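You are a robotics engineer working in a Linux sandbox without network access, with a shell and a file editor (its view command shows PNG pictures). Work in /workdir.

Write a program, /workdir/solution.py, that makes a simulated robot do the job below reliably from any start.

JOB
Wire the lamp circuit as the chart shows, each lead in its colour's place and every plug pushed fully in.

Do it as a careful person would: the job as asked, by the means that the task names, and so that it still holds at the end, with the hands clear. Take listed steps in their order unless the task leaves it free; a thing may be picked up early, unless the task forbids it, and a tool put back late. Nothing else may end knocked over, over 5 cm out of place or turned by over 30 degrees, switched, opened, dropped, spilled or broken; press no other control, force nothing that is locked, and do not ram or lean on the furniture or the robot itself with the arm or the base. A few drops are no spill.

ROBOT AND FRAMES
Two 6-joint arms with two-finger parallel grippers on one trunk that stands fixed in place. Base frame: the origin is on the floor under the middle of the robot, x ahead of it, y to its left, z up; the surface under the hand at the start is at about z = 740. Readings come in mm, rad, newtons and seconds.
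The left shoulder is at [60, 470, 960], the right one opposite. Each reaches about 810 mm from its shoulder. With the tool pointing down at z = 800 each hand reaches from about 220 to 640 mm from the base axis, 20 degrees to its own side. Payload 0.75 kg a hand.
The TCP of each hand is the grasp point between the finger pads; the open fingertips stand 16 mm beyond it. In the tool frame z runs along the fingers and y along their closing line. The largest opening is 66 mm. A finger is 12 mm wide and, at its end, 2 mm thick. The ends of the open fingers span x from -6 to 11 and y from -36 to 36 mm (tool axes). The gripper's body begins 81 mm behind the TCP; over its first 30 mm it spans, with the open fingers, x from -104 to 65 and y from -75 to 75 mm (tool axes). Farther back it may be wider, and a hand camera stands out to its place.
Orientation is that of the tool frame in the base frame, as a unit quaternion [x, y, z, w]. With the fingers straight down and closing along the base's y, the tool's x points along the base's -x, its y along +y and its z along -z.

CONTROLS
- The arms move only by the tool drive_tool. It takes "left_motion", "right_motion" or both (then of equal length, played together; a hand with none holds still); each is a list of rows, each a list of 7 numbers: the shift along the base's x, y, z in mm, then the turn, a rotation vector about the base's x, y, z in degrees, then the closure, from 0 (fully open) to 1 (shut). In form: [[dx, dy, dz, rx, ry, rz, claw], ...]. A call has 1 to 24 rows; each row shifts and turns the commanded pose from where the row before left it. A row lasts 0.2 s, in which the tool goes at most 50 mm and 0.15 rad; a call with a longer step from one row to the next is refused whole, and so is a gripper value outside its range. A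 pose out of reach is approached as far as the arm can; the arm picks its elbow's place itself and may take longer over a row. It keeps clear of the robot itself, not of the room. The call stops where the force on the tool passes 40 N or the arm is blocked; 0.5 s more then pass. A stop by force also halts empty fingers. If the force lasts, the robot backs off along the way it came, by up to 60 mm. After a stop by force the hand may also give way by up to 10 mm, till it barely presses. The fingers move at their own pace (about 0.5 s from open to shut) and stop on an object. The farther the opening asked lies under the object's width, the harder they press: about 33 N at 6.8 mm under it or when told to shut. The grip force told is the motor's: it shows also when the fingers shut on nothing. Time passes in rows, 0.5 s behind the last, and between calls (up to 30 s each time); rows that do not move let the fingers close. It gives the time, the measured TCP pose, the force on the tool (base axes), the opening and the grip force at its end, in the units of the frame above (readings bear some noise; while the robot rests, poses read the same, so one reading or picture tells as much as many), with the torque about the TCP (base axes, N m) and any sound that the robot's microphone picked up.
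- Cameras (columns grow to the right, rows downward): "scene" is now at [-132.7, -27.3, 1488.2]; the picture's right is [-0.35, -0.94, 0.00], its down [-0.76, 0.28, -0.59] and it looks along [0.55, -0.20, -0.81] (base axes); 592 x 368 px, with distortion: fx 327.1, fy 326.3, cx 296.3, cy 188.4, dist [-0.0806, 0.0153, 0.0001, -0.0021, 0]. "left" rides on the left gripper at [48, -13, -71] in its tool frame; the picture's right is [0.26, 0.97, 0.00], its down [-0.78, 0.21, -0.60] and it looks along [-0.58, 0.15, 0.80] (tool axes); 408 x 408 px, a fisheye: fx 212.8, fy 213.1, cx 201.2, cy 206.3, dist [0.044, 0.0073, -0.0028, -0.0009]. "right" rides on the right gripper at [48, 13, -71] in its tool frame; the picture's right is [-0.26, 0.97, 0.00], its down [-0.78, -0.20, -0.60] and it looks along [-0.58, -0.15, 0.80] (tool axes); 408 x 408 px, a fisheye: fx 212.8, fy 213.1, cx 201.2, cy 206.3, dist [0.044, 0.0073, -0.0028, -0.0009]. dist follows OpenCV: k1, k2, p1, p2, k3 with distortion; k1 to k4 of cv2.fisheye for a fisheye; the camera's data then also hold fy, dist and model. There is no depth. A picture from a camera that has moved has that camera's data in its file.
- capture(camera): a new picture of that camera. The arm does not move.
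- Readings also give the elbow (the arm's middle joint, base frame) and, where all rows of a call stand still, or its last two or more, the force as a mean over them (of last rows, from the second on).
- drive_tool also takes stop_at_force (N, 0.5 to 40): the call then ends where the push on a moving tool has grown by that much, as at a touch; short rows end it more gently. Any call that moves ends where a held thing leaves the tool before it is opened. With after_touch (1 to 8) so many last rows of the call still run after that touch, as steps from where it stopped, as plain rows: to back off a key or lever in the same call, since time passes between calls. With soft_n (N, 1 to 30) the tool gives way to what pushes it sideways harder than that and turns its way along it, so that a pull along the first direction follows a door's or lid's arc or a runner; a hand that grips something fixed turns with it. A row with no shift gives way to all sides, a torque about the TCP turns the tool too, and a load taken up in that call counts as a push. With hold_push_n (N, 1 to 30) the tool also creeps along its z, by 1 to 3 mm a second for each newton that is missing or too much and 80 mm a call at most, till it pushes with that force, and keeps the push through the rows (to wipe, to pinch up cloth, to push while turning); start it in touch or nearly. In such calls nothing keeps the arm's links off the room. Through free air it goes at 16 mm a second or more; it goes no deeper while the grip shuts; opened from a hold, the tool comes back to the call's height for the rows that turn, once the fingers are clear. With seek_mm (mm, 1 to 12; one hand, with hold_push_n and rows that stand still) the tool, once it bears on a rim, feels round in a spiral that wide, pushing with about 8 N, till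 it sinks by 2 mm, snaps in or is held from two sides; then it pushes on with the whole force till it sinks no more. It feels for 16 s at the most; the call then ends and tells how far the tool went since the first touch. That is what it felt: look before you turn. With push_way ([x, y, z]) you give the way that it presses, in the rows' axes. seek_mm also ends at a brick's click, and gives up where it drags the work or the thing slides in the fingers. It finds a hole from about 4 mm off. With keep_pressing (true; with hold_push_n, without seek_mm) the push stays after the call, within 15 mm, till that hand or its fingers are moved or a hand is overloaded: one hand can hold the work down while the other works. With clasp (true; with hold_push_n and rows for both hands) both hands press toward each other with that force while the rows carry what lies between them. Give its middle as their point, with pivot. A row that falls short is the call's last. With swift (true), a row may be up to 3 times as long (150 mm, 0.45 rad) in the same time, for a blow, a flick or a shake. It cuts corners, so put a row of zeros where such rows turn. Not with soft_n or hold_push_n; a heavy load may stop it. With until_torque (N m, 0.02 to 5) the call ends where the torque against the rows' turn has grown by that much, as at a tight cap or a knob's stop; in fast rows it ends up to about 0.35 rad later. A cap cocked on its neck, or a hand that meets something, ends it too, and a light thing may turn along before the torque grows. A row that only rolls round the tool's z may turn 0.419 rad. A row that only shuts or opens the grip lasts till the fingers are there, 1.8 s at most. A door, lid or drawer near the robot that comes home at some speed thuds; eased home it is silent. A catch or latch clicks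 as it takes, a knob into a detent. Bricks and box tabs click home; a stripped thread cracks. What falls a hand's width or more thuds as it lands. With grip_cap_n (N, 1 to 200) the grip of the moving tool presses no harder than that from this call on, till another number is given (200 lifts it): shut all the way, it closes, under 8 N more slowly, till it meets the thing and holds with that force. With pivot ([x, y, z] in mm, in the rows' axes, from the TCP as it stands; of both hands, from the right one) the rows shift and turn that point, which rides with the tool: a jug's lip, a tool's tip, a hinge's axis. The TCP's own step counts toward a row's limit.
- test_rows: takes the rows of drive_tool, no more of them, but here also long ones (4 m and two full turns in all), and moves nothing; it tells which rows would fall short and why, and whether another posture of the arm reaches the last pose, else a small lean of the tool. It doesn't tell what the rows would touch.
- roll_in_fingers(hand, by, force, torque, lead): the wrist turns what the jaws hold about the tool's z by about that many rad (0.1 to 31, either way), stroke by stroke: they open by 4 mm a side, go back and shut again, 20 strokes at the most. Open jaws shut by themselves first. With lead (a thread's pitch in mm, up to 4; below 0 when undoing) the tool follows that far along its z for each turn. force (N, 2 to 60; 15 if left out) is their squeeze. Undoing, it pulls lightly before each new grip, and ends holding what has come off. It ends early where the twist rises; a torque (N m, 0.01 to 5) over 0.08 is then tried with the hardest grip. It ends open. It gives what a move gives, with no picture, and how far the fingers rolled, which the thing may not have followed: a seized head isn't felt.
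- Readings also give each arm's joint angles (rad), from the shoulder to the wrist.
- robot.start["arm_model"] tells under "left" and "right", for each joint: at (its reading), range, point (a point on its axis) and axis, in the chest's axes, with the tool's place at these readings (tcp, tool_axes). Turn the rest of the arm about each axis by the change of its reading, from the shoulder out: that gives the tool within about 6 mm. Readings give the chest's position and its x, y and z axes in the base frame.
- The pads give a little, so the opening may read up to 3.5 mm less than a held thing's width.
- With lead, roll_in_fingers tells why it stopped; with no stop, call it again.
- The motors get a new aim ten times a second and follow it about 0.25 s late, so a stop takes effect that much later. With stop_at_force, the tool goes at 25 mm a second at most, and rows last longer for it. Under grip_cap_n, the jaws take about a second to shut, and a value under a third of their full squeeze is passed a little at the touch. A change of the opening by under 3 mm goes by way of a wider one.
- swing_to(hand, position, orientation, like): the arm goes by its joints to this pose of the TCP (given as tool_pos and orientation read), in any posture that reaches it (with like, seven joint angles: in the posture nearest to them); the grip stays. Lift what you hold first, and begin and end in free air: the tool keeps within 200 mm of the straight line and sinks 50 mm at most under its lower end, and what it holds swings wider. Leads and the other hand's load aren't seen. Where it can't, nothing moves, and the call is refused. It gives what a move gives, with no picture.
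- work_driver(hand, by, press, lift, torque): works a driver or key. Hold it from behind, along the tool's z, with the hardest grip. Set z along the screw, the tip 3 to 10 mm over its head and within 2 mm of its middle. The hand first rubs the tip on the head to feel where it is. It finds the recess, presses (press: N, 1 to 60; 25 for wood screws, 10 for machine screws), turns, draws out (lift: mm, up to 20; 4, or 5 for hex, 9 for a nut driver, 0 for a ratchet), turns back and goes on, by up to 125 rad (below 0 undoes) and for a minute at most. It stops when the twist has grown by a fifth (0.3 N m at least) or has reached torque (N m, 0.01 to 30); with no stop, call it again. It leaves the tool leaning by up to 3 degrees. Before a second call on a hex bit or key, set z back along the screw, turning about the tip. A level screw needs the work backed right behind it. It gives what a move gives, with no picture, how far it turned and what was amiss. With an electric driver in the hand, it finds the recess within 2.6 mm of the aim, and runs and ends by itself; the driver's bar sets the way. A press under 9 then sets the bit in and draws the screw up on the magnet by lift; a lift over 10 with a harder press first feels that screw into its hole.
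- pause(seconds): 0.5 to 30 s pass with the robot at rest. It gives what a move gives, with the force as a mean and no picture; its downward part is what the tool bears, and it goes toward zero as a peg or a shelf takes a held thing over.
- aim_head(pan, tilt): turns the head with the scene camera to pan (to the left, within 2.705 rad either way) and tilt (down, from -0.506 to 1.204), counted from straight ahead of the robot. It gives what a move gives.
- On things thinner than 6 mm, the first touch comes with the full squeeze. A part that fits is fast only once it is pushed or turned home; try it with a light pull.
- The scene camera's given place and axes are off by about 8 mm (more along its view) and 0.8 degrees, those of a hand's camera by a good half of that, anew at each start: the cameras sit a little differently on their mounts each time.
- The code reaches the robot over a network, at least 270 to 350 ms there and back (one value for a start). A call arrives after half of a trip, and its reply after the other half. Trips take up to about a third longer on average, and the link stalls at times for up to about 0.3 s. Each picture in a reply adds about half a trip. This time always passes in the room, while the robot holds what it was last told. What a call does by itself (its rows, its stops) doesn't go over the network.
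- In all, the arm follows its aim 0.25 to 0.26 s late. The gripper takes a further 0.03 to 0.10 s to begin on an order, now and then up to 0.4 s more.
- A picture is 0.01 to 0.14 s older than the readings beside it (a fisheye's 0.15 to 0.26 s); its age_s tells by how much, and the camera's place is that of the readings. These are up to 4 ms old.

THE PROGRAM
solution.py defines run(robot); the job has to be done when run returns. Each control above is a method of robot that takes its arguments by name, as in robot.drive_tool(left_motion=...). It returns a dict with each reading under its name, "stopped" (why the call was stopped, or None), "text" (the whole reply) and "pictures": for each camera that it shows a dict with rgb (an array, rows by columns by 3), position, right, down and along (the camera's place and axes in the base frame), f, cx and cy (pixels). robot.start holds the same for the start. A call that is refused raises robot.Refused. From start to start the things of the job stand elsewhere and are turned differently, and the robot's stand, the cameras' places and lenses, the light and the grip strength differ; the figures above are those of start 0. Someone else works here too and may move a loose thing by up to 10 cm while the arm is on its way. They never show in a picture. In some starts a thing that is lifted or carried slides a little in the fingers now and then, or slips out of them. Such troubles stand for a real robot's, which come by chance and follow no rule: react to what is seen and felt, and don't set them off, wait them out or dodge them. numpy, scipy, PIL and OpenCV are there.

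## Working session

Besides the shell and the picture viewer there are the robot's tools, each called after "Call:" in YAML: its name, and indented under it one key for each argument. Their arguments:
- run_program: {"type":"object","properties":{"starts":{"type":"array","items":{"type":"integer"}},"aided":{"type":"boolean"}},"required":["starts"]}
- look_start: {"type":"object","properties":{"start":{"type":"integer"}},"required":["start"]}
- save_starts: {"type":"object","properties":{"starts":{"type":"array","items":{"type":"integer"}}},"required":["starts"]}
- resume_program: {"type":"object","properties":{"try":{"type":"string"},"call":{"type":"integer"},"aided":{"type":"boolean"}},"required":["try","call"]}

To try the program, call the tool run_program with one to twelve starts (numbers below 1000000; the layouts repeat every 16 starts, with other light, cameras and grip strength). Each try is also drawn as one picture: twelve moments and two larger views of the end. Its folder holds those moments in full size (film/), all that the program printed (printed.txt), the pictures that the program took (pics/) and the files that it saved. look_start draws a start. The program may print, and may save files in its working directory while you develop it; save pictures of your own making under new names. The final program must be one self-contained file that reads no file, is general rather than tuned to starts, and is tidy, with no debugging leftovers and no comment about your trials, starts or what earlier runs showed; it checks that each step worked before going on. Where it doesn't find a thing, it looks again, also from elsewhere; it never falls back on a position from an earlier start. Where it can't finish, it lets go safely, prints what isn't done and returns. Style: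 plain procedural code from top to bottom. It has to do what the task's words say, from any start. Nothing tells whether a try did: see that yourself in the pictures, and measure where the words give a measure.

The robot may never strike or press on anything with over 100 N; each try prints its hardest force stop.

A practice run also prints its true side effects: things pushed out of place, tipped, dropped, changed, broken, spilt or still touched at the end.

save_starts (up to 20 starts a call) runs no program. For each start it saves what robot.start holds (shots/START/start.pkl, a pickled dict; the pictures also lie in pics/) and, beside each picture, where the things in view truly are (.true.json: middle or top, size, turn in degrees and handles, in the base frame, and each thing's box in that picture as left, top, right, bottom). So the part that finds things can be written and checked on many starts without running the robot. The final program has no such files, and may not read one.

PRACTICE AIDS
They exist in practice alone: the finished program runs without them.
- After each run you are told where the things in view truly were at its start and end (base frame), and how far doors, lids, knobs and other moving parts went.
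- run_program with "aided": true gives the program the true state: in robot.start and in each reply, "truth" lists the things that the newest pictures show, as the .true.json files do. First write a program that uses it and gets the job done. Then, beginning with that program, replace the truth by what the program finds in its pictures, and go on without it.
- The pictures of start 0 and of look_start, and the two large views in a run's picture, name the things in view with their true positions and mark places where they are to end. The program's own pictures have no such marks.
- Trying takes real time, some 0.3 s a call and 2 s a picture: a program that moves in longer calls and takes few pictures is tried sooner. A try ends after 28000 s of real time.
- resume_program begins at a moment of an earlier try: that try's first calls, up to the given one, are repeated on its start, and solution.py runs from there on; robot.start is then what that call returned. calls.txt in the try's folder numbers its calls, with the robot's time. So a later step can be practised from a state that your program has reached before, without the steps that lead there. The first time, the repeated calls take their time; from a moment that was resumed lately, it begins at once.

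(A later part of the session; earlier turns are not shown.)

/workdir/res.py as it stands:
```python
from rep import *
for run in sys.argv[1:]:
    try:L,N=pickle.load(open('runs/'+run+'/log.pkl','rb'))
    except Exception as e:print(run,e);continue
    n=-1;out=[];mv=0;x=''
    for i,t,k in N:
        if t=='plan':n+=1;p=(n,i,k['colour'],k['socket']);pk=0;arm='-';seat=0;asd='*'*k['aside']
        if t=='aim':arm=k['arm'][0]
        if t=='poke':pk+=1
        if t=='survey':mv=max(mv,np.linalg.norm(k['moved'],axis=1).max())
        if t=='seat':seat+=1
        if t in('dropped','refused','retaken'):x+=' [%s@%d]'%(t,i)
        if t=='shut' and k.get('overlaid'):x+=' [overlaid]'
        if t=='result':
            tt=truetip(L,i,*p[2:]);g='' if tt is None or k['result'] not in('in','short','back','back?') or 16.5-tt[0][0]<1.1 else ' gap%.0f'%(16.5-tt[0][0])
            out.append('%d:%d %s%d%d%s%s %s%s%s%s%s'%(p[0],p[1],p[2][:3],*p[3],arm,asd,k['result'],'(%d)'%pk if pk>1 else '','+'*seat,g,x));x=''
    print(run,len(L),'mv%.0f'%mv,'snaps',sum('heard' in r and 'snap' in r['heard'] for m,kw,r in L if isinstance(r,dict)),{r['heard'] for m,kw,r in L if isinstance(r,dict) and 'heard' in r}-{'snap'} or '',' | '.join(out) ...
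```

Call:
run_program:
  starts: [144,145,148,150,153,155,158,159,149,151,152,154]

```text
start 144: the program ran to its end; ended at 485 s after 304 calls; force stops 0; side effects: none; picture: runs/025_start144/film.png
truly, at the start (base frame, mm): red test lead middle [275.0, 137.0, 743.0]; red banana plug middle [364.0, 204.0, 746.0], turned -99.0 degrees; red banana plug middle [338.0, 46.0, 746.0], turned -99.0 degrees; yellow test lead middle [247.0, 108.0, 742.0]; yellow banana plug middle [356.0, 237.0, 746.0], turned -89.0 degrees; yellow banana plug middle [360.0, -17.0, 746.0], turned -89.0 degrees; blue test lead middle [277.0, -165.0, 743.0]; blue banana plug middle [374.0, -111.0, 746.0], turned -107.0 degrees; blue banana plug middle [326.0, -264.0, 746.0], turned -107.0 degrees; black test lead middle [266.0, -192.0, 742.0]; black banana plug middle [381.0, -68.0, 746.0], turned -92.0 degrees; black banana plug middle [373.0, -322.0, 746.0], turned -92.0 degrees; ammeter middle [500.0, -100.0, 802.0], turned -90.0 degrees; lamp box middle [500.0, -242.0, 800.0], turned -90.0 degrees; battery supply middle [493.0, 55.0, 795.0], turned -92.0 degrees; switch box middle [500.0, 197.0, 780.0], turned -90.0 degrees
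truly, at the end (base frame, mm): red test lead middle [341.0, 131.0, 771.0]; red banana plug middle [428.0, 175.0, 782.0], turned -90.0 degrees; red banana plug middle [421.0, 82.0, 782.0], turned -92.0 degrees; yellow test lead middle [328.0, 72.0, 755.0]; yellow banana plug middle [428.0, 219.0, 782.0], turned -90.0 degrees; yellow banana plug middle [428.0, -76.0, 782.0], turned -90.0 degrees; blue test lead middle [344.0, -171.0, 771.0]; blue banana plug middle [428.0, -124.0, 782.0], turned -90.0 degrees; blue banana plug middle [428.0, -220.0, 782.0], turned -90.0 degrees; black test lead middle [326.0, -114.0, 757.0]; black banana plug middle [419.0, 34.0, 782.0], turned -92.0 degrees; black banana plug middle [428.0, -264.0, 782.0], turned -90.0 degrees; red t-shirt middle [506.0, -569.0, 774.0]; lamp box middle [501.0, -242.0, 800.0], turned -90.0 degrees; switch box middle [501.0, 197.0, 780.0], turned -90.0 degrees; ammeter middle [500.0, -100.0, 802.0], turned -90.0 degrees
cpu 58

start 145: the program ran to its end; ended at 589 s after 360 calls; force stops 0; side effects: none; picture: runs/025_start145/film.png
truly, at the start (base frame, mm): red test lead middle [305.0, 253.0, 743.0]; red banana plug middle [402.0, 307.0, 746.0], turned -107.0 degrees; red banana plug middle [354.0, 154.0, 746.0], turned -107.0 degrees; yellow test lead middle [270.0, 242.0, 742.0]; yellow banana plug middle [392.0, 357.0, 746.0], turned -95.0 degrees; yellow banana plug middle [368.0, 104.0, 746.0], turned -95.0 degrees; blue test lead middle [306.0, -104.0, 743.0]; blue banana plug middle [368.0, -12.0, 746.0], turned -80.0 degrees; blue banana plug middle [395.0, -170.0, 746.0], turned -80.0 degrees; black test lead middle [277.0, -22.0, 742.0]; black banana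 plug middle [435.0, 37.0, 746.0], turned -119.0 degrees; black banana plug middle [313.0, -186.0, 746.0], turned -119.0 degrees; ammeter middle [545.0, 4.0, 802.0], turned -91.0 degrees; lamp box middle [548.0, -141.0, 800.0], turned -93.0 degrees; switch box middle [544.0, 303.0, 780.0], turned -85.0 degrees; battery supply middle [550.0, 155.0, 795.0], turned -90.0 degrees
truly, at the end (base frame, mm): red test lead middle [395.0, 231.0, 771.0]; red banana plug middle [478.0, 285.0, 782.0], turned -90.0 degrees; red banana plug middle [477.0, 179.0, 782.0], turned -90.0 degrees; yellow test lead middle [378.0, 178.0, 757.0]; yellow banana plug middle [476.0, 328.0, 782.0], turned -90.0 degrees; yellow banana plug middle [478.0, 28.0, 782.0], turned -90.0 degrees; blue test lead middle [395.0, -68.0, 770.0]; blue banana plug middle [477.0, -20.0, 782.0], turned -91.0 degrees; blue banana plug middle [478.0, -121.0, 782.0], turned -90.0 degrees; black test lead middle [379.0, -16.0, 755.0]; black banana plug middle [477.0, 131.0, 782.0], turned -90.0 degrees; black banana plug middle [477.0, -164.0, 782.0], turned -91.0 degrees; red t-shirt middle [556.0, -469.0, 774.0]; switch box middle [550.0, 307.0, 780.0], turned -90.0 degrees; battery supply middle [550.0, 155.0, 795.0], turned -90.0 degrees
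cpu 87

start 148: the program ran to its end; ended at 484 s after 306 calls; force stops 0; side effects: none; picture: runs/025_start148/film.png
truly, at the start (base frame, mm): red test lead middle [311.0, 146.0, 743.0]; red banana plug middle [395.0, 217.0, 746.0], turned -96.0 degrees; red banana plug middle [378.0, 58.0, 746.0], turned -96.0 degrees; yellow test lead middle [278.0, 136.0, 742.0]; yellow banana plug middle [380.0, 270.0, 746.0], turned -86.0 degrees; yellow banana plug middle [398.0, 16.0, 746.0], turned -86.0 degrees; blue test lead middle [301.0, -168.0, 743.0]; blue banana plug middle [354.0, -71.0, 746.0], turned -75.0 degrees; blue banana plug middle [396.0, -225.0, 746.0], turned -75.0 degrees; black test lead middle [234.0, -164.0, 742.0]; black banana plug middle [336.0, -29.0, 746.0], turned -86.0 degrees; black banana plug middle [353.0, -283.0, 746.0], turned -86.0 degrees; ammeter middle [548.0, -103.0, 802.0], turned -89.0 degrees; lamp box middle [550.0, -242.0, 800.0], turned -90.0 degrees; battery supply middle [548.0, 53.0, 795.0], turned -92.0 degrees; switch box middle [543.0, 197.0, 780.0], turned -92.0 degrees
truly, at the end (base frame, mm): red test lead middle [392.0, 133.0, 771.0]; red banana plug middle [473.0, 182.0, 782.0], turned -94.0 degrees; red banana plug middle [476.0, 79.0, 782.0], turned -91.0 degrees; yellow test lead middle [380.0, 74.0, 755.0]; yellow banana plug middle [476.0, 226.0, 782.0], turned -94.0 degrees; yellow banana plug middle [476.0, -81.0, 782.0], turned -89.0 degrees; blue test lead middle [393.0, -174.0, 772.0]; blue banana plug middle [477.0, -129.0, 782.0], turned -89.0 degrees; blue banana plug middle [478.0, -220.0, 782.0], turned -90.0 degrees; black test lead middle [378.0, -115.0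, 756.0]; black banana plug middle [475.0, 31.0, 782.0], turned -92.0 degrees; black banana plug middle [478.0, -264.0, 782.0], turned -90.0 degrees; red t-shirt middle [556.0, -569.0, 774.0]; lamp box middle [551.0, -242.0, 800.0], turned -90.0 degrees; switch box middle [547.0, 199.0, 780.0], turned -94.0 degrees
cpu 62

start 150: the program ran to its end; ended at 608 s after 361 calls; force stops 0; side effects: none; picture: runs/025_start150/film.png
truly, at the start (base frame, mm): red test lead middle [381.0, 89.0, 743.0]; red banana plug middle [410.0, 196.0, 746.0], turned -61.0 degrees; red banana plug middle [487.0, 56.0, 746.0], turned -61.0 degrees; yellow test lead middle [338.0, 141.0, 742.0]; yellow banana plug middle [472.0, 243.0, 746.0], turned -101.0 degrees; yellow banana plug middle [422.0, -6.0, 746.0], turned -101.0 degrees; blue test lead middle [360.0, -170.0, 743.0]; blue banana plug middle [465.0, -133.0, 746.0], turned -117.0 degrees; blue banana plug middle [392.0, -276.0, 746.0], turned -117.0 degrees; black test lead middle [337.0, -220.0, 742.0]; black banana plug middle [422.0, -74.0, 746.0], turned -79.0 degrees; black banana plug middle [470.0, -324.0, 746.0], turned -79.0 degrees; ammeter middle [591.0, -94.0, 802.0], turned -90.0 degrees; lamp box middle [596.0, -242.0, 800.0], turned -89.0 degrees; battery supply middle [600.0, 55.0, 795.0], turned -90.0 degrees; switch box middle [593.0, 194.0, 780.0], turned -84.0 degrees
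truly, at the end (base frame, mm): red test lead middle [442.0, 120.0, 771.0]; red banana plug middle [526.0, 168.0, 782.0], turned -86.0 degrees; red banana plug middle [527.0, 79.0, 782.0], turned -90.0 degrees; yellow test lead middle [421.0, 65.0, 756.0]; yellow banana plug middle [522.0, 211.0, 782.0], turned -85.0 degrees; yellow banana plug middle [527.0, -74.0, 782.0], turned -89.0 degrees; blue test lead middle [443.0, -173.0, 771.0]; blue banana plug middle [526.0, -122.0, 782.0], turned -90.0 degrees; blue banana plug middle [525.0, -223.0, 782.0], turned -87.0 degrees; black test lead middle [429.0, -119.0, 756.0]; black banana plug middle [527.0, 31.0, 782.0], turned -90.0 degrees; black banana plug middle [527.0, -267.0, 782.0], turned -88.0 degrees; red t-shirt middle [606.0, -569.0, 774.0]; lamp box middle [599.0, -242.0, 800.0], turned -88.0 degrees
cpu 98

start 153: the program ran to its end; ended at 557 s after 341 calls; force stops 2, the hardest at 40 N; side effects: none; picture: runs/025_start153/film.png
truly, at the start (base frame, mm): red test lead middle [289.0, 265.0, 743.0]; red banana plug middle [339.0, 364.0, 746.0], turned -73.0 degrees; red banana plug middle [386.0, 211.0, 746.0], turned -73.0 degrees; yellow test lead middle [215.0, 277.0, 742.0]; yellow banana plug middle [321.0, 409.0, 746.0], turned -87.0 degrees; yellow banana plug middle [332.0, 155.0, 746.0], turned -87.0 degrees; blue test lead middle [212.0, -14.0, 743.0]; blue banana plug middle [283.0, 71.0, 746.0], turned -86.0 degrees; blue banana plug middle [294.0, -88.0, 746.0], turned -86.0 degrees; black test lead middle [215.0, -1.0, 742.0]; black banana plug middle [334.0, 118.0, 746.0], turned -94.0 degrees; black banana plug middle [317.0, -135.0, 746.0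], turned -94.0 degrees; ammeter middle [493.0, 51.0, 802.0], turned -92.0 degrees; lamp box middle [495.0, -89.0, 800.0], turned -95.0 degrees; battery supply middle [500.0, 205.0, 795.0], turned -90.0 degrees; switch box middle [500.0, 347.0, 780.0], turned -90.0 degrees
truly, at the end (base frame, mm): red test lead middle [344.0, 276.0, 771.0]; red banana plug middle [428.0, 325.0, 782.0], turned -90.0 degrees; red banana plug middle [427.0, 229.0, 782.0], turned -90.0 degrees; yellow test lead middle [326.0, 225.0, 757.0]; yellow banana plug middle [428.0, 369.0, 782.0], turned -90.0 degrees; yellow banana plug middle [427.0, 78.0, 782.0], turned -91.0 degrees; blue test lead middle [342.0, -13.0, 772.0]; blue banana plug middle [427.0, 30.0, 782.0], turned -91.0 degrees; blue banana plug middle [426.0, -62.0, 782.0], turned -94.0 degrees; black test lead middle [324.0, 40.0, 756.0]; black banana plug middle [427.0, 181.0, 782.0], turned -90.0 degrees; black banana plug middle [423.0, -106.0, 782.0], turned -95.0 degrees; switch box middle [500.0, 347.0, 780.0], turned -90.0 degrees; red t-shirt middle [506.0, -419.0, 774.0]; battery supply middle [500.0, 205.0, 795.0], turned -90.0 degrees
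cpu 71

start 155: the program ran to its end; ended at 549 s after 356 calls; force stops 0; side effects: none; picture: runs/025_start155/film.png
truly, at the start (base frame, mm): red test lead middle [288.0, 239.0, 743.0]; red banana plug middle [360.0, 323.0, 746.0], turned -87.0 degrees; red banana plug middle [368.0, 163.0, 746.0], turned -87.0 degrees; yellow test lead middle [239.0, 261.0, 742.0]; yellow banana plug middle [360.0, 378.0, 746.0], turned -95.0 degrees; yellow banana plug middle [339.0, 125.0, 746.0], turned -95.0 degrees; blue test lead middle [237.0, 4.0, 743.0]; blue banana plug middle [314.0, 78.0, 746.0], turned -94.0 degrees; blue banana plug middle [314.0, -81.0, 746.0], turned -94.0 degrees; black test lead middle [255.0, -78.0, 743.0]; black banana plug middle [382.0, 34.0, 746.0], turned -97.0 degrees; black banana plug middle [350.0, -219.0, 746.0], turned -97.0 degrees; ammeter middle [499.0, -4.0, 802.0], turned -89.0 degrees; lamp box middle [496.0, -154.0, 800.0], turned -96.0 degrees; battery supply middle [490.0, 161.0, 795.0], turned -87.0 degrees; switch box middle [489.0, 302.0, 780.0], turned -86.0 degrees
truly, at the end (base frame, mm): red test lead middle [338.0, 231.0, 773.0]; red banana plug middle [428.0, 283.0, 782.0], turned -90.0 degrees; red banana plug middle [416.0, 181.0, 782.0], turned -87.0 degrees; yellow test lead middle [330.0, 172.0, 755.0]; yellow banana plug middle [427.0, 327.0, 782.0], turned -89.0 degrees; yellow banana plug middle [428.0, 20.0, 782.0], turned -90.0 degrees; blue test lead middle [346.0, -71.0, 766.0]; blue banana plug middle [428.0, -28.0, 782.0], turned -90.0 degrees; blue banana plug middle [427.0, -131.0, 782.0], turned -92.0 degrees; black test lead middle [328.0, -28.0, 762.0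]; black banana plug middle [419.0, 133.0, 782.0], turned -87.0 degrees; black banana plug middle [424.0, -174.0, 782.0], turned -93.0 degrees; red t-shirt middle [506.0, -469.0, 774.0]; switch box middle [500.0, 306.0, 780.0], turned -89.0 degrees; battery supply middle [490.0, 161.0, 795.0], turned -87.0 degrees; lamp box middle [498.0, -156.0, 800.0], turned -93.0 degrees
cpu 74

start 158: the program ran to its end; ended at 497 s after 320 calls; force stops 0; side effects: none; picture: runs/025_start158/film.png
truly, at the start (base frame, mm): red test lead middle [318.0, 22.0, 745.0]; red banana plug middle [325.0, 125.0, 746.0], turned -54.0 degrees; red banana plug middle [429.0, 22.0, 746.0], turned -45.0 degrees; yellow test lead middle [322.0, 97.0, 742.0]; yellow banana plug middle [435.0, 221.0, 746.0], turned -91.0 degrees; yellow banana plug middle [430.0, -33.0, 746.0], turned -91.0 degrees; blue test lead middle [312.0, -244.0, 743.0]; blue banana plug middle [382.0, -162.0, 746.0], turned -85.0 degrees; blue banana plug middle [396.0, -321.0, 746.0], turned -85.0 degrees; black test lead middle [250.0, -161.0, 742.0]; black banana plug middle [400.0, -84.0, 746.0], turned -112.0 degrees; black banana plug middle [307.0, -320.0, 746.0], turned -112.0 degrees; switch box middle [550.0, 147.0, 780.0], turned -90.0 degrees; battery supply middle [550.0, 5.0, 795.0], turned -90.0 degrees; ammeter middle [546.0, -147.0, 802.0], turned -88.0 degrees; lamp box middle [550.0, -292.0, 800.0], turned -90.0 degrees
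truly, at the end (base frame, mm): red test lead middle [393.0, 78.0, 773.0]; red banana plug middle [478.0, 126.0, 782.0], turned -91.0 degrees; red banana plug middle [477.0, 29.0, 782.0], turned -90.0 degrees; yellow test lead middle [376.0, 24.0, 757.0]; yellow banana plug middle [478.0, 170.0, 782.0], turned -90.0 degrees; yellow banana plug middle [476.0, -123.0, 782.0], turned -89.0 degrees; blue test lead middle [394.0, -215.0, 771.0]; blue banana plug middle [478.0, -171.0, 782.0], turned -89.0 degrees; blue banana plug middle [478.0, -270.0, 782.0], turned -90.0 degrees; black test lead middle [379.0, -170.0, 755.0]; black banana plug middle [477.0, -19.0, 782.0], turned -90.0 degrees; black banana plug middle [478.0, -314.0, 782.0], turned -90.0 degrees; lamp box middle [551.0, -292.0, 800.0], turned -90.0 degrees; red t-shirt middle [556.0, -619.0, 774.0]; ammeter middle [550.0, -146.0, 802.0], turned -89.0 degrees; switch box middle [550.0, 147.0, 780.0], turned -90.0 degrees
cpu 59

start 159: the program ran to its end; ended at 579 s after 367 calls; force stops 0; side effects: none; picture: runs/025_start159/film.png
truly, at the start (base frame, mm): red test lead middle [257.0, 80.0, 743.0]; red banana plug middle [356.0, 129.0, 746.0], turned -110.0 degrees; red banana plug middle [302.0, -21.0, 746.0], turned -110.0 degrees; yellow test lead middle [222.0, 82.0, 742.0]; yellow banana plug middle [356.0, 185.0, 746.0], turned -101.0 degrees; yellow banana plug middle [306.0, -65.0, 746.0], turned -101.0 degrees; blue test lead middle [280.0, -242.0, 743.0]; blue banana plug middle [361.0, -167.0, 746.0], turned -94.0 degrees; blue banana plug middle [351.0, -326.0, 746.0], turned -94.0 degrees; black test lead middle [210.0, -236.0, 742.0]; black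 banana plug middle [334.0, -121.0, 746.0], turned -96.0 degrees; black banana plug middle [307.0, -374.0, 746.0], turned -96.0 degrees; ammeter middle [493.0, -148.0, 802.0], turned -95.0 degrees; lamp box middle [494.0, -299.0, 800.0], turned -96.0 degrees; battery supply middle [500.0, 5.0, 795.0], turned -90.0 degrees; switch box middle [500.0, 147.0, 780.0], turned -90.0 degrees
truly, at the end (base frame, mm): red test lead middle [344.0, 77.0, 770.0]; red banana plug middle [428.0, 126.0, 782.0], turned -90.0 degrees; red banana plug middle [427.0, 29.0, 782.0], turned -90.0 degrees; yellow test lead middle [323.0, 31.0, 755.0]; yellow banana plug middle [428.0, 170.0, 782.0], turned -90.0 degrees; yellow banana plug middle [424.0, -117.0, 782.0], turned -96.0 degrees; blue test lead middle [341.0, -214.0, 772.0]; blue banana plug middle [419.0, -164.0, 782.0], turned -96.0 degrees; blue banana plug middle [426.0, -275.0, 782.0], turned -93.0 degrees; black test lead middle [326.0, -167.0, 758.0]; black banana plug middle [427.0, -19.0, 782.0], turned -90.0 degrees; black banana plug middle [424.0, -318.0, 782.0], turned -94.0 degrees; lamp box middle [497.0, -301.0, 800.0], turned -94.0 degrees; red t-shirt middle [506.0, -619.0, 774.0]; ammeter middle [494.0, -148.0, 802.0], turned -96.0 degrees; switch box middle [500.0, 147.0, 780.0], turned -90.0 degrees
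cpu 71

start 149: the program ran to its end; ended at 615 s after 442 calls; force stops 0; side effects: none; picture: runs/025_start149/film.png
truly, at the start (base frame, mm): red test lead middle [318.0, 212.0, 743.0]; red banana plug middle [395.0, 291.0, 746.0], turned -90.0 degrees; red banana plug middle [394.0, 131.0, 746.0], turned -90.0 degrees; yellow test lead middle [314.0, 216.0, 742.0]; yellow banana plug middle [417.0, 349.0, 746.0], turned -86.0 degrees; yellow banana plug middle [433.0, 95.0, 746.0], turned -86.0 degrees; blue test lead middle [333.0, -104.0, 743.0]; blue banana plug middle [393.0, -11.0, 746.0], turned -79.0 degrees; blue banana plug middle [424.0, -168.0, 746.0], turned -79.0 degrees; black test lead middle [274.0, -81.0, 742.0]; black banana plug middle [402.0, 28.0, 746.0], turned -98.0 degrees; black banana plug middle [365.0, -223.0, 746.0], turned -98.0 degrees; ammeter middle [550.0, 0.0, 802.0], turned -90.0 degrees; lamp box middle [537.0, -135.0, 800.0], turned -89.0 degrees; battery supply middle [550.0, 155.0, 795.0], turned -90.0 degrees; switch box middle [539.0, 297.0, 780.0], turned -89.0 degrees
truly, at the end (base frame, mm): red test lead middle [394.0, 226.0, 770.0]; red banana plug middle [477.0, 274.0, 782.0], turned -90.0 degrees; red banana plug middle [477.0, 179.0, 782.0], turned -90.0 degrees; yellow test lead middle [377.0, 172.0, 759.0]; yellow banana plug middle [478.0, 318.0, 782.0], turned -90.0 degrees; yellow banana plug middle [478.0, 24.0, 782.0], turned -90.0 degrees; blue test lead middle [393.0, -72.0, 771.0]; blue banana plug middle [477.0, -23.0, 782.0], turned -90.0 degrees; blue banana plug middle [475.0, -121.0, 782.0], turned -88.0 degrees; black test lead middle [379.0, -19.0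, 757.0]; black banana plug middle [477.0, 131.0, 782.0], turned -90.0 degrees; black banana plug middle [477.0, -165.0, 782.0], turned -88.0 degrees; red t-shirt middle [556.0, -469.0, 774.0]; switch box middle [550.0, 296.0, 780.0], turned -90.0 degrees
cpu 76

start 151: the program ran to its end; ended at 520 s after 342 calls; force stops 0; side effects: none; picture: runs/025_start151/film.png
truly, at the start (base frame, mm): red test lead middle [303.0, 95.0, 743.0]; red banana plug middle [382.0, 173.0, 746.0], turned -92.0 degrees; red banana plug middle [378.0, 13.0, 746.0], turned -92.0 degrees; yellow test lead middle [270.0, 102.0, 742.0]; yellow banana plug middle [386.0, 225.0, 746.0], turned -92.0 degrees; yellow banana plug middle [377.0, -29.0, 746.0], turned -92.0 degrees; blue test lead middle [207.0, -214.0, 745.0]; blue banana plug middle [283.0, -132.0, 746.0], turned -88.0 degrees; blue banana plug middle [284.0, -292.0, 746.0], turned -88.0 degrees; black test lead middle [252.0, -201.0, 742.0]; black banana plug middle [365.0, -76.0, 746.0], turned -91.0 degrees; black banana plug middle [360.0, -330.0, 746.0], turned -91.0 degrees; ammeter middle [500.0, -150.0, 802.0], turned -90.0 degrees; switch box middle [487.0, 150.0, 780.0], turned -90.0 degrees; battery supply middle [500.0, 5.0, 795.0], turned -90.0 degrees; lamp box middle [500.0, -292.0, 800.0], turned -90.0 degrees
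truly, at the end (base frame, mm): red test lead middle [342.0, 84.0, 772.0]; red banana plug middle [423.0, 136.0, 782.0], turned -94.0 degrees; red banana plug middle [426.0, 29.0, 782.0], turned -90.0 degrees; yellow test lead middle [323.0, 31.0, 786.0]; yellow banana plug middle [426.0, 179.0, 782.0], turned -93.0 degrees; yellow banana plug middle [427.0, -126.0, 782.0], turned -90.0 degrees; blue test lead middle [344.0, -222.0, 771.0]; blue banana plug middle [428.0, -174.0, 782.0], turned -90.0 degrees; blue banana plug middle [428.0, -270.0, 782.0], turned -90.0 degrees; black test lead middle [329.0, -166.0, 756.0]; black banana plug middle [427.0, -19.0, 782.0], turned -90.0 degrees; black banana plug middle [428.0, -314.0, 782.0], turned -90.0 degrees; lamp box middle [500.0, -292.0, 800.0], turned -90.0 degrees; red t-shirt middle [506.0, -619.0, 774.0]; switch box middle [497.0, 152.0, 780.0], turned -94.0 degrees; ammeter middle [501.0, -150.0, 802.0], turned -90.0 degrees
cpu 73

start 152: the program ran to its end; ended at 573 s after 411 calls; force stops 0; side effects: none; picture: runs/025_start152/film.png
truly, at the start (base frame, mm): red test lead middle [351.0, 202.0, 743.0]; red banana plug middle [411.0, 295.0, 746.0], turned -79.0 degrees; red banana plug middle [442.0, 138.0, 746.0], turned -79.0 degrees; yellow test lead middle [327.0, 188.0, 742.0]; yellow banana plug middle [410.0, 335.0, 746.0], turned -78.0 degrees; yellow banana plug middle [462.0, 86.0, 746.0], turned -78.0 degrees; blue test lead middle [368.0, -74.0, 743.0]; blue banana plug middle [455.0, -5.0, 746.0], turned -97.0 degrees; blue banana plug middle [434.0, -163.0, 746.0], turned -97.0 degrees; black test lead middle [314.0, -99.0, 742.0]; black banana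 plug middle [413.0, 38.0, 746.0], turned -85.0 degrees; black banana plug middle [436.0, -215.0, 746.0], turned -85.0 degrees; ammeter middle [588.0, 0.0, 802.0], turned -91.0 degrees; lamp box middle [600.0, -142.0, 800.0], turned -90.0 degrees; battery supply middle [600.0, 155.0, 795.0], turned -90.0 degrees
truly, at the end (base frame, mm): red test lead middle [443.0, 229.0, 770.0]; red banana plug middle [527.0, 280.0, 782.0], turned -90.0 degrees; red banana plug middle [527.0, 179.0, 782.0], turned -90.0 degrees; yellow test lead middle [429.0, 174.0, 755.0]; yellow banana plug middle [526.0, 324.0, 782.0], turned -90.0 degrees; yellow banana plug middle [528.0, 23.0, 782.0], turned -90.0 degrees; blue test lead middle [444.0, -70.0, 771.0]; blue banana plug middle [528.0, -24.0, 782.0], turned -90.0 degrees; blue banana plug middle [528.0, -120.0, 782.0], turned -90.0 degrees; black test lead middle [428.0, -15.0, 757.0]; black banana plug middle [527.0, 131.0, 782.0], turned -90.0 degrees; black banana plug middle [528.0, -164.0, 782.0], turned -90.0 degrees; red t-shirt middle [606.0, -469.0, 774.0]; switch box middle [599.0, 302.0, 780.0], turned -90.0 degrees
cpu 69

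start 154: the program ran to its end; ended at 513 s after 323 calls; force stops 0; side effects: none; picture: runs/025_start154/film.png
truly, at the start (base frame, mm): red test lead middle [381.0, 106.0, 743.0]; red banana plug middle [445.0, 196.0, 746.0], turned -81.0 degrees; red banana plug middle [469.0, 38.0, 746.0], turned -81.0 degrees; yellow test lead middle [348.0, 106.0, 742.0]; yellow banana plug middle [456.0, 235.0, 746.0], turned -89.0 degrees; yellow banana plug middle [463.0, -19.0, 746.0], turned -89.0 degrees; blue test lead middle [355.0, -171.0, 743.0]; blue banana plug middle [447.0, -110.0, 746.0], turned -103.0 degrees; blue banana plug middle [412.0, -266.0, 746.0], turned -103.0 degrees; black test lead middle [348.0, -189.0, 742.0]; black banana plug middle [467.0, -69.0, 746.0], turned -94.0 degrees; black banana plug middle [450.0, -322.0, 746.0], turned -94.0 degrees; ammeter middle [585.0, -93.0, 802.0], turned -90.0 degrees; lamp box middle [600.0, -242.0, 800.0], turned -90.0 degrees; battery supply middle [600.0, 55.0, 795.0], turned -90.0 degrees; switch box middle [597.0, 201.0, 780.0], turned -92.0 degrees
truly, at the end (base frame, mm): red test lead middle [443.0, 132.0, 771.0]; red banana plug middle [525.0, 182.0, 782.0], turned -93.0 degrees; red banana plug middle [527.0, 79.0, 782.0], turned -90.0 degrees; yellow test lead middle [430.0, 78.0, 755.0]; yellow banana plug middle [527.0, 226.0, 782.0], turned -92.0 degrees; yellow banana plug middle [527.0, -74.0, 782.0], turned -90.0 degrees; blue test lead middle [444.0, -169.0, 770.0]; blue banana plug middle [528.0, -122.0, 782.0], turned -90.0 degrees; blue banana plug middle [527.0, -220.0, 782.0], turned -89.0 degrees; black test lead middle [429.0, -115.0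, 756.0]; black banana plug middle [528.0, 31.0, 782.0], turned -90.0 degrees; black banana plug middle [528.0, -264.0, 782.0], turned -90.0 degrees; red t-shirt middle [606.0, -569.0, 774.0]; lamp box middle [601.0, -242.0, 800.0], turned -90.0 degrees
cpu 67
```

```bash
cd /workdir; ls; ls parts; cat build.sh; wc -l sol.py solution.py; python3 res.py $(ls runs | grep 025_) | tail -60
```

```text
__pycache__
an1.py
an10.py
an11.py
an12.py
an13.py
an14.py
an15.py
an16.py
an17.py
an18.py
an19.py
an2.py
an20.py
an21.py
an22.py
an23.py
an24.py
an25.py
an26.py
an27.py
an28.py
an29.py
an3.py
an30.py
an31.py
an32.py
an33.py
an34.py
an35.py
an36.py
an37.py
an38.py
an39.py
an4.py
an40.py
an41.py
an42.py
an43.py
an44.py
an45.py
an46.py
an47.py
an48.py
an49.py
an5.py
an50.py
an6.py
an7.py
an8.py
an9.py
box_moves.py
build.sh
calls.py
devlib.py
exp_head.py
fin.py
fing.py
fit0.py
held_pics.py
lib0.py
mont.py
parts
parts_014
parts_015
parts_016
parts_017
parts_020
pics
pics_of.py
pokes.py
rep.py
res.py
runs
shots
sol.py
sol_020_dev.py
solution.py
start0
t1.py
tmp
a0_const.py
a_core.py
b_see.py
c_ring.py
d_plug.py
dev.py
e_plan.py
f_act.py
t_ctl.py
#!/bin/bash
cd /workdir
cat parts/a_core.py parts/a0_const.py parts/b_see.py parts/c_ring.py parts/d_plug.py parts/e_plan.py parts/f_act.py $(ls parts/g_*.py 2>/dev/null) > tmp/all.py
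grep -v '# DEV$' tmp/all.py > sol.py
cat tmp/all.py parts/dev.py > solution.py
python3 -m py_compile solution.py sol.py
  1425 sol.py
  1484 solution.py
  2909 total
025_start144 305 mv7 snaps 8  0:36 red01l in | 1:71 red10l in | 2:103 blu21r in | 3:136 blu30r in | 4:168 yel00l in | 5:203 bla11r in | 6:239 yel20r in | 7:272 bla31r in 
025_start145 361 mv18 snaps 8  0:34 red01l in | 1:70 red10l moved | 2:86 blu21r in | 3:122 blu30r in | 4:153 bla31r in | 5:187 yel00l in | 6:223 red10l in | 7:254 yel20l* moved | 8:273 bla11l in(2) | 9:324 yel20l in 
025_start148 307 mv11 snaps 8  0:34 red01l in | 1:66 red10l in | 2:98 blu21r in [retaken@115] | 3:131 blu30r in | 4:165 yel00l in | 5:201 bla31r in | 6:233 yel20r in | 7:266 bla11l no way | 8:271 bla11l in [overlaid] 
025_start149 443 mv12 snaps 8  0:34 red01l in | 1:69 red10l in | 2:101 blu21r in | 3:133 blu30r in | 4:165 yel00l short(6)+ | 5:297 yel00l back?+ | 6:307 bla31r in | 7:339 yel00l in [overlaid] | 8:377 bla11l in | 9:410 yel20l in 
025_start150 362 mv6 snaps 8  0:36 red01l in [retaken@49] | 1:72 red10r moved [overlaid] | 2:90 blu21r in | 3:124 blu30r in | 4:157 bla31r in | 5:190 yel00l in | 6:224 red10l in | 7:258 yel20r* moved | 8:276 bla11r in(2) | 9:326 yel20r in 
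025_start151 343 mv17 snaps 8  0:34 red01l in(2) | 1:81 red10r in | 2:113 blu21r moved | 3:135 blu30r in | 4:171 yel00l in | 5:212 bla31r in | 6:244 blu21r in | 7:278 yel20r in | 8:311 bla11r in 
025_start152 412 mv9 snaps 8  0:32 red01l in | 1:64 red10l in | 2:96 blu21r in | 3:129 blu30r in | 4:163 yel00l in(6)+ | 5:299 bla11l in | 6:332 yel20l in+ | 7:380 bla31r in 
025_start153 342 mv6 snaps 8  0:34 red01l in [dropped@42] | 1:69 red10l in | 2:104 blu21l moved | 3:121 blu30r in | 4:154 yel00l in [dropped@164] | 5:190 bla31r in | 6:222 blu21l in | 7:257 yel20l* moved | 8:273 bla11l in | 9:305 yel20l in 
025_start154 324 mv10 snaps 8  0:40 red01l in | 1:74 red10l in(2) | 2:125 blu21r in | 3:157 blu30r in [retaken@176] | 4:191 yel00l in | 5:223 bla11r in | 6:256 yel20r in | 7:291 bla31r in 
025_start155 357 mv11 snaps 8  0:36 red01l in | 1:69 red10l in | 2:101 blu21l in | 3:133 blu30r in(2) | 4:182 yel00l in | 5:215 bla31r in(2) | 6:272 yel20l* moved | 7:288 bla11l in | 8:320 yel20l in 
025_start158 321 mv6 snaps 8  0:36 red01l in | 1:67 red10r in | 2:101 blu21r in | 3:135 blu30r in | 4:168 yel00l in | 5:201 bla31r in | 6:235 yel20r in | 7:270 bla11r in(2) 
025_start159 368 mv5 snaps 8  0:34 red01l in | 1:66 red10l in | 2:99 blu21r in | 3:131 blu30r in | 4:164 yel00l in(2) | 5:217 bla31r in | 6:249 yel20r* moved | 7:265 bla11r in(3) | 8:334 yel20r in 
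```

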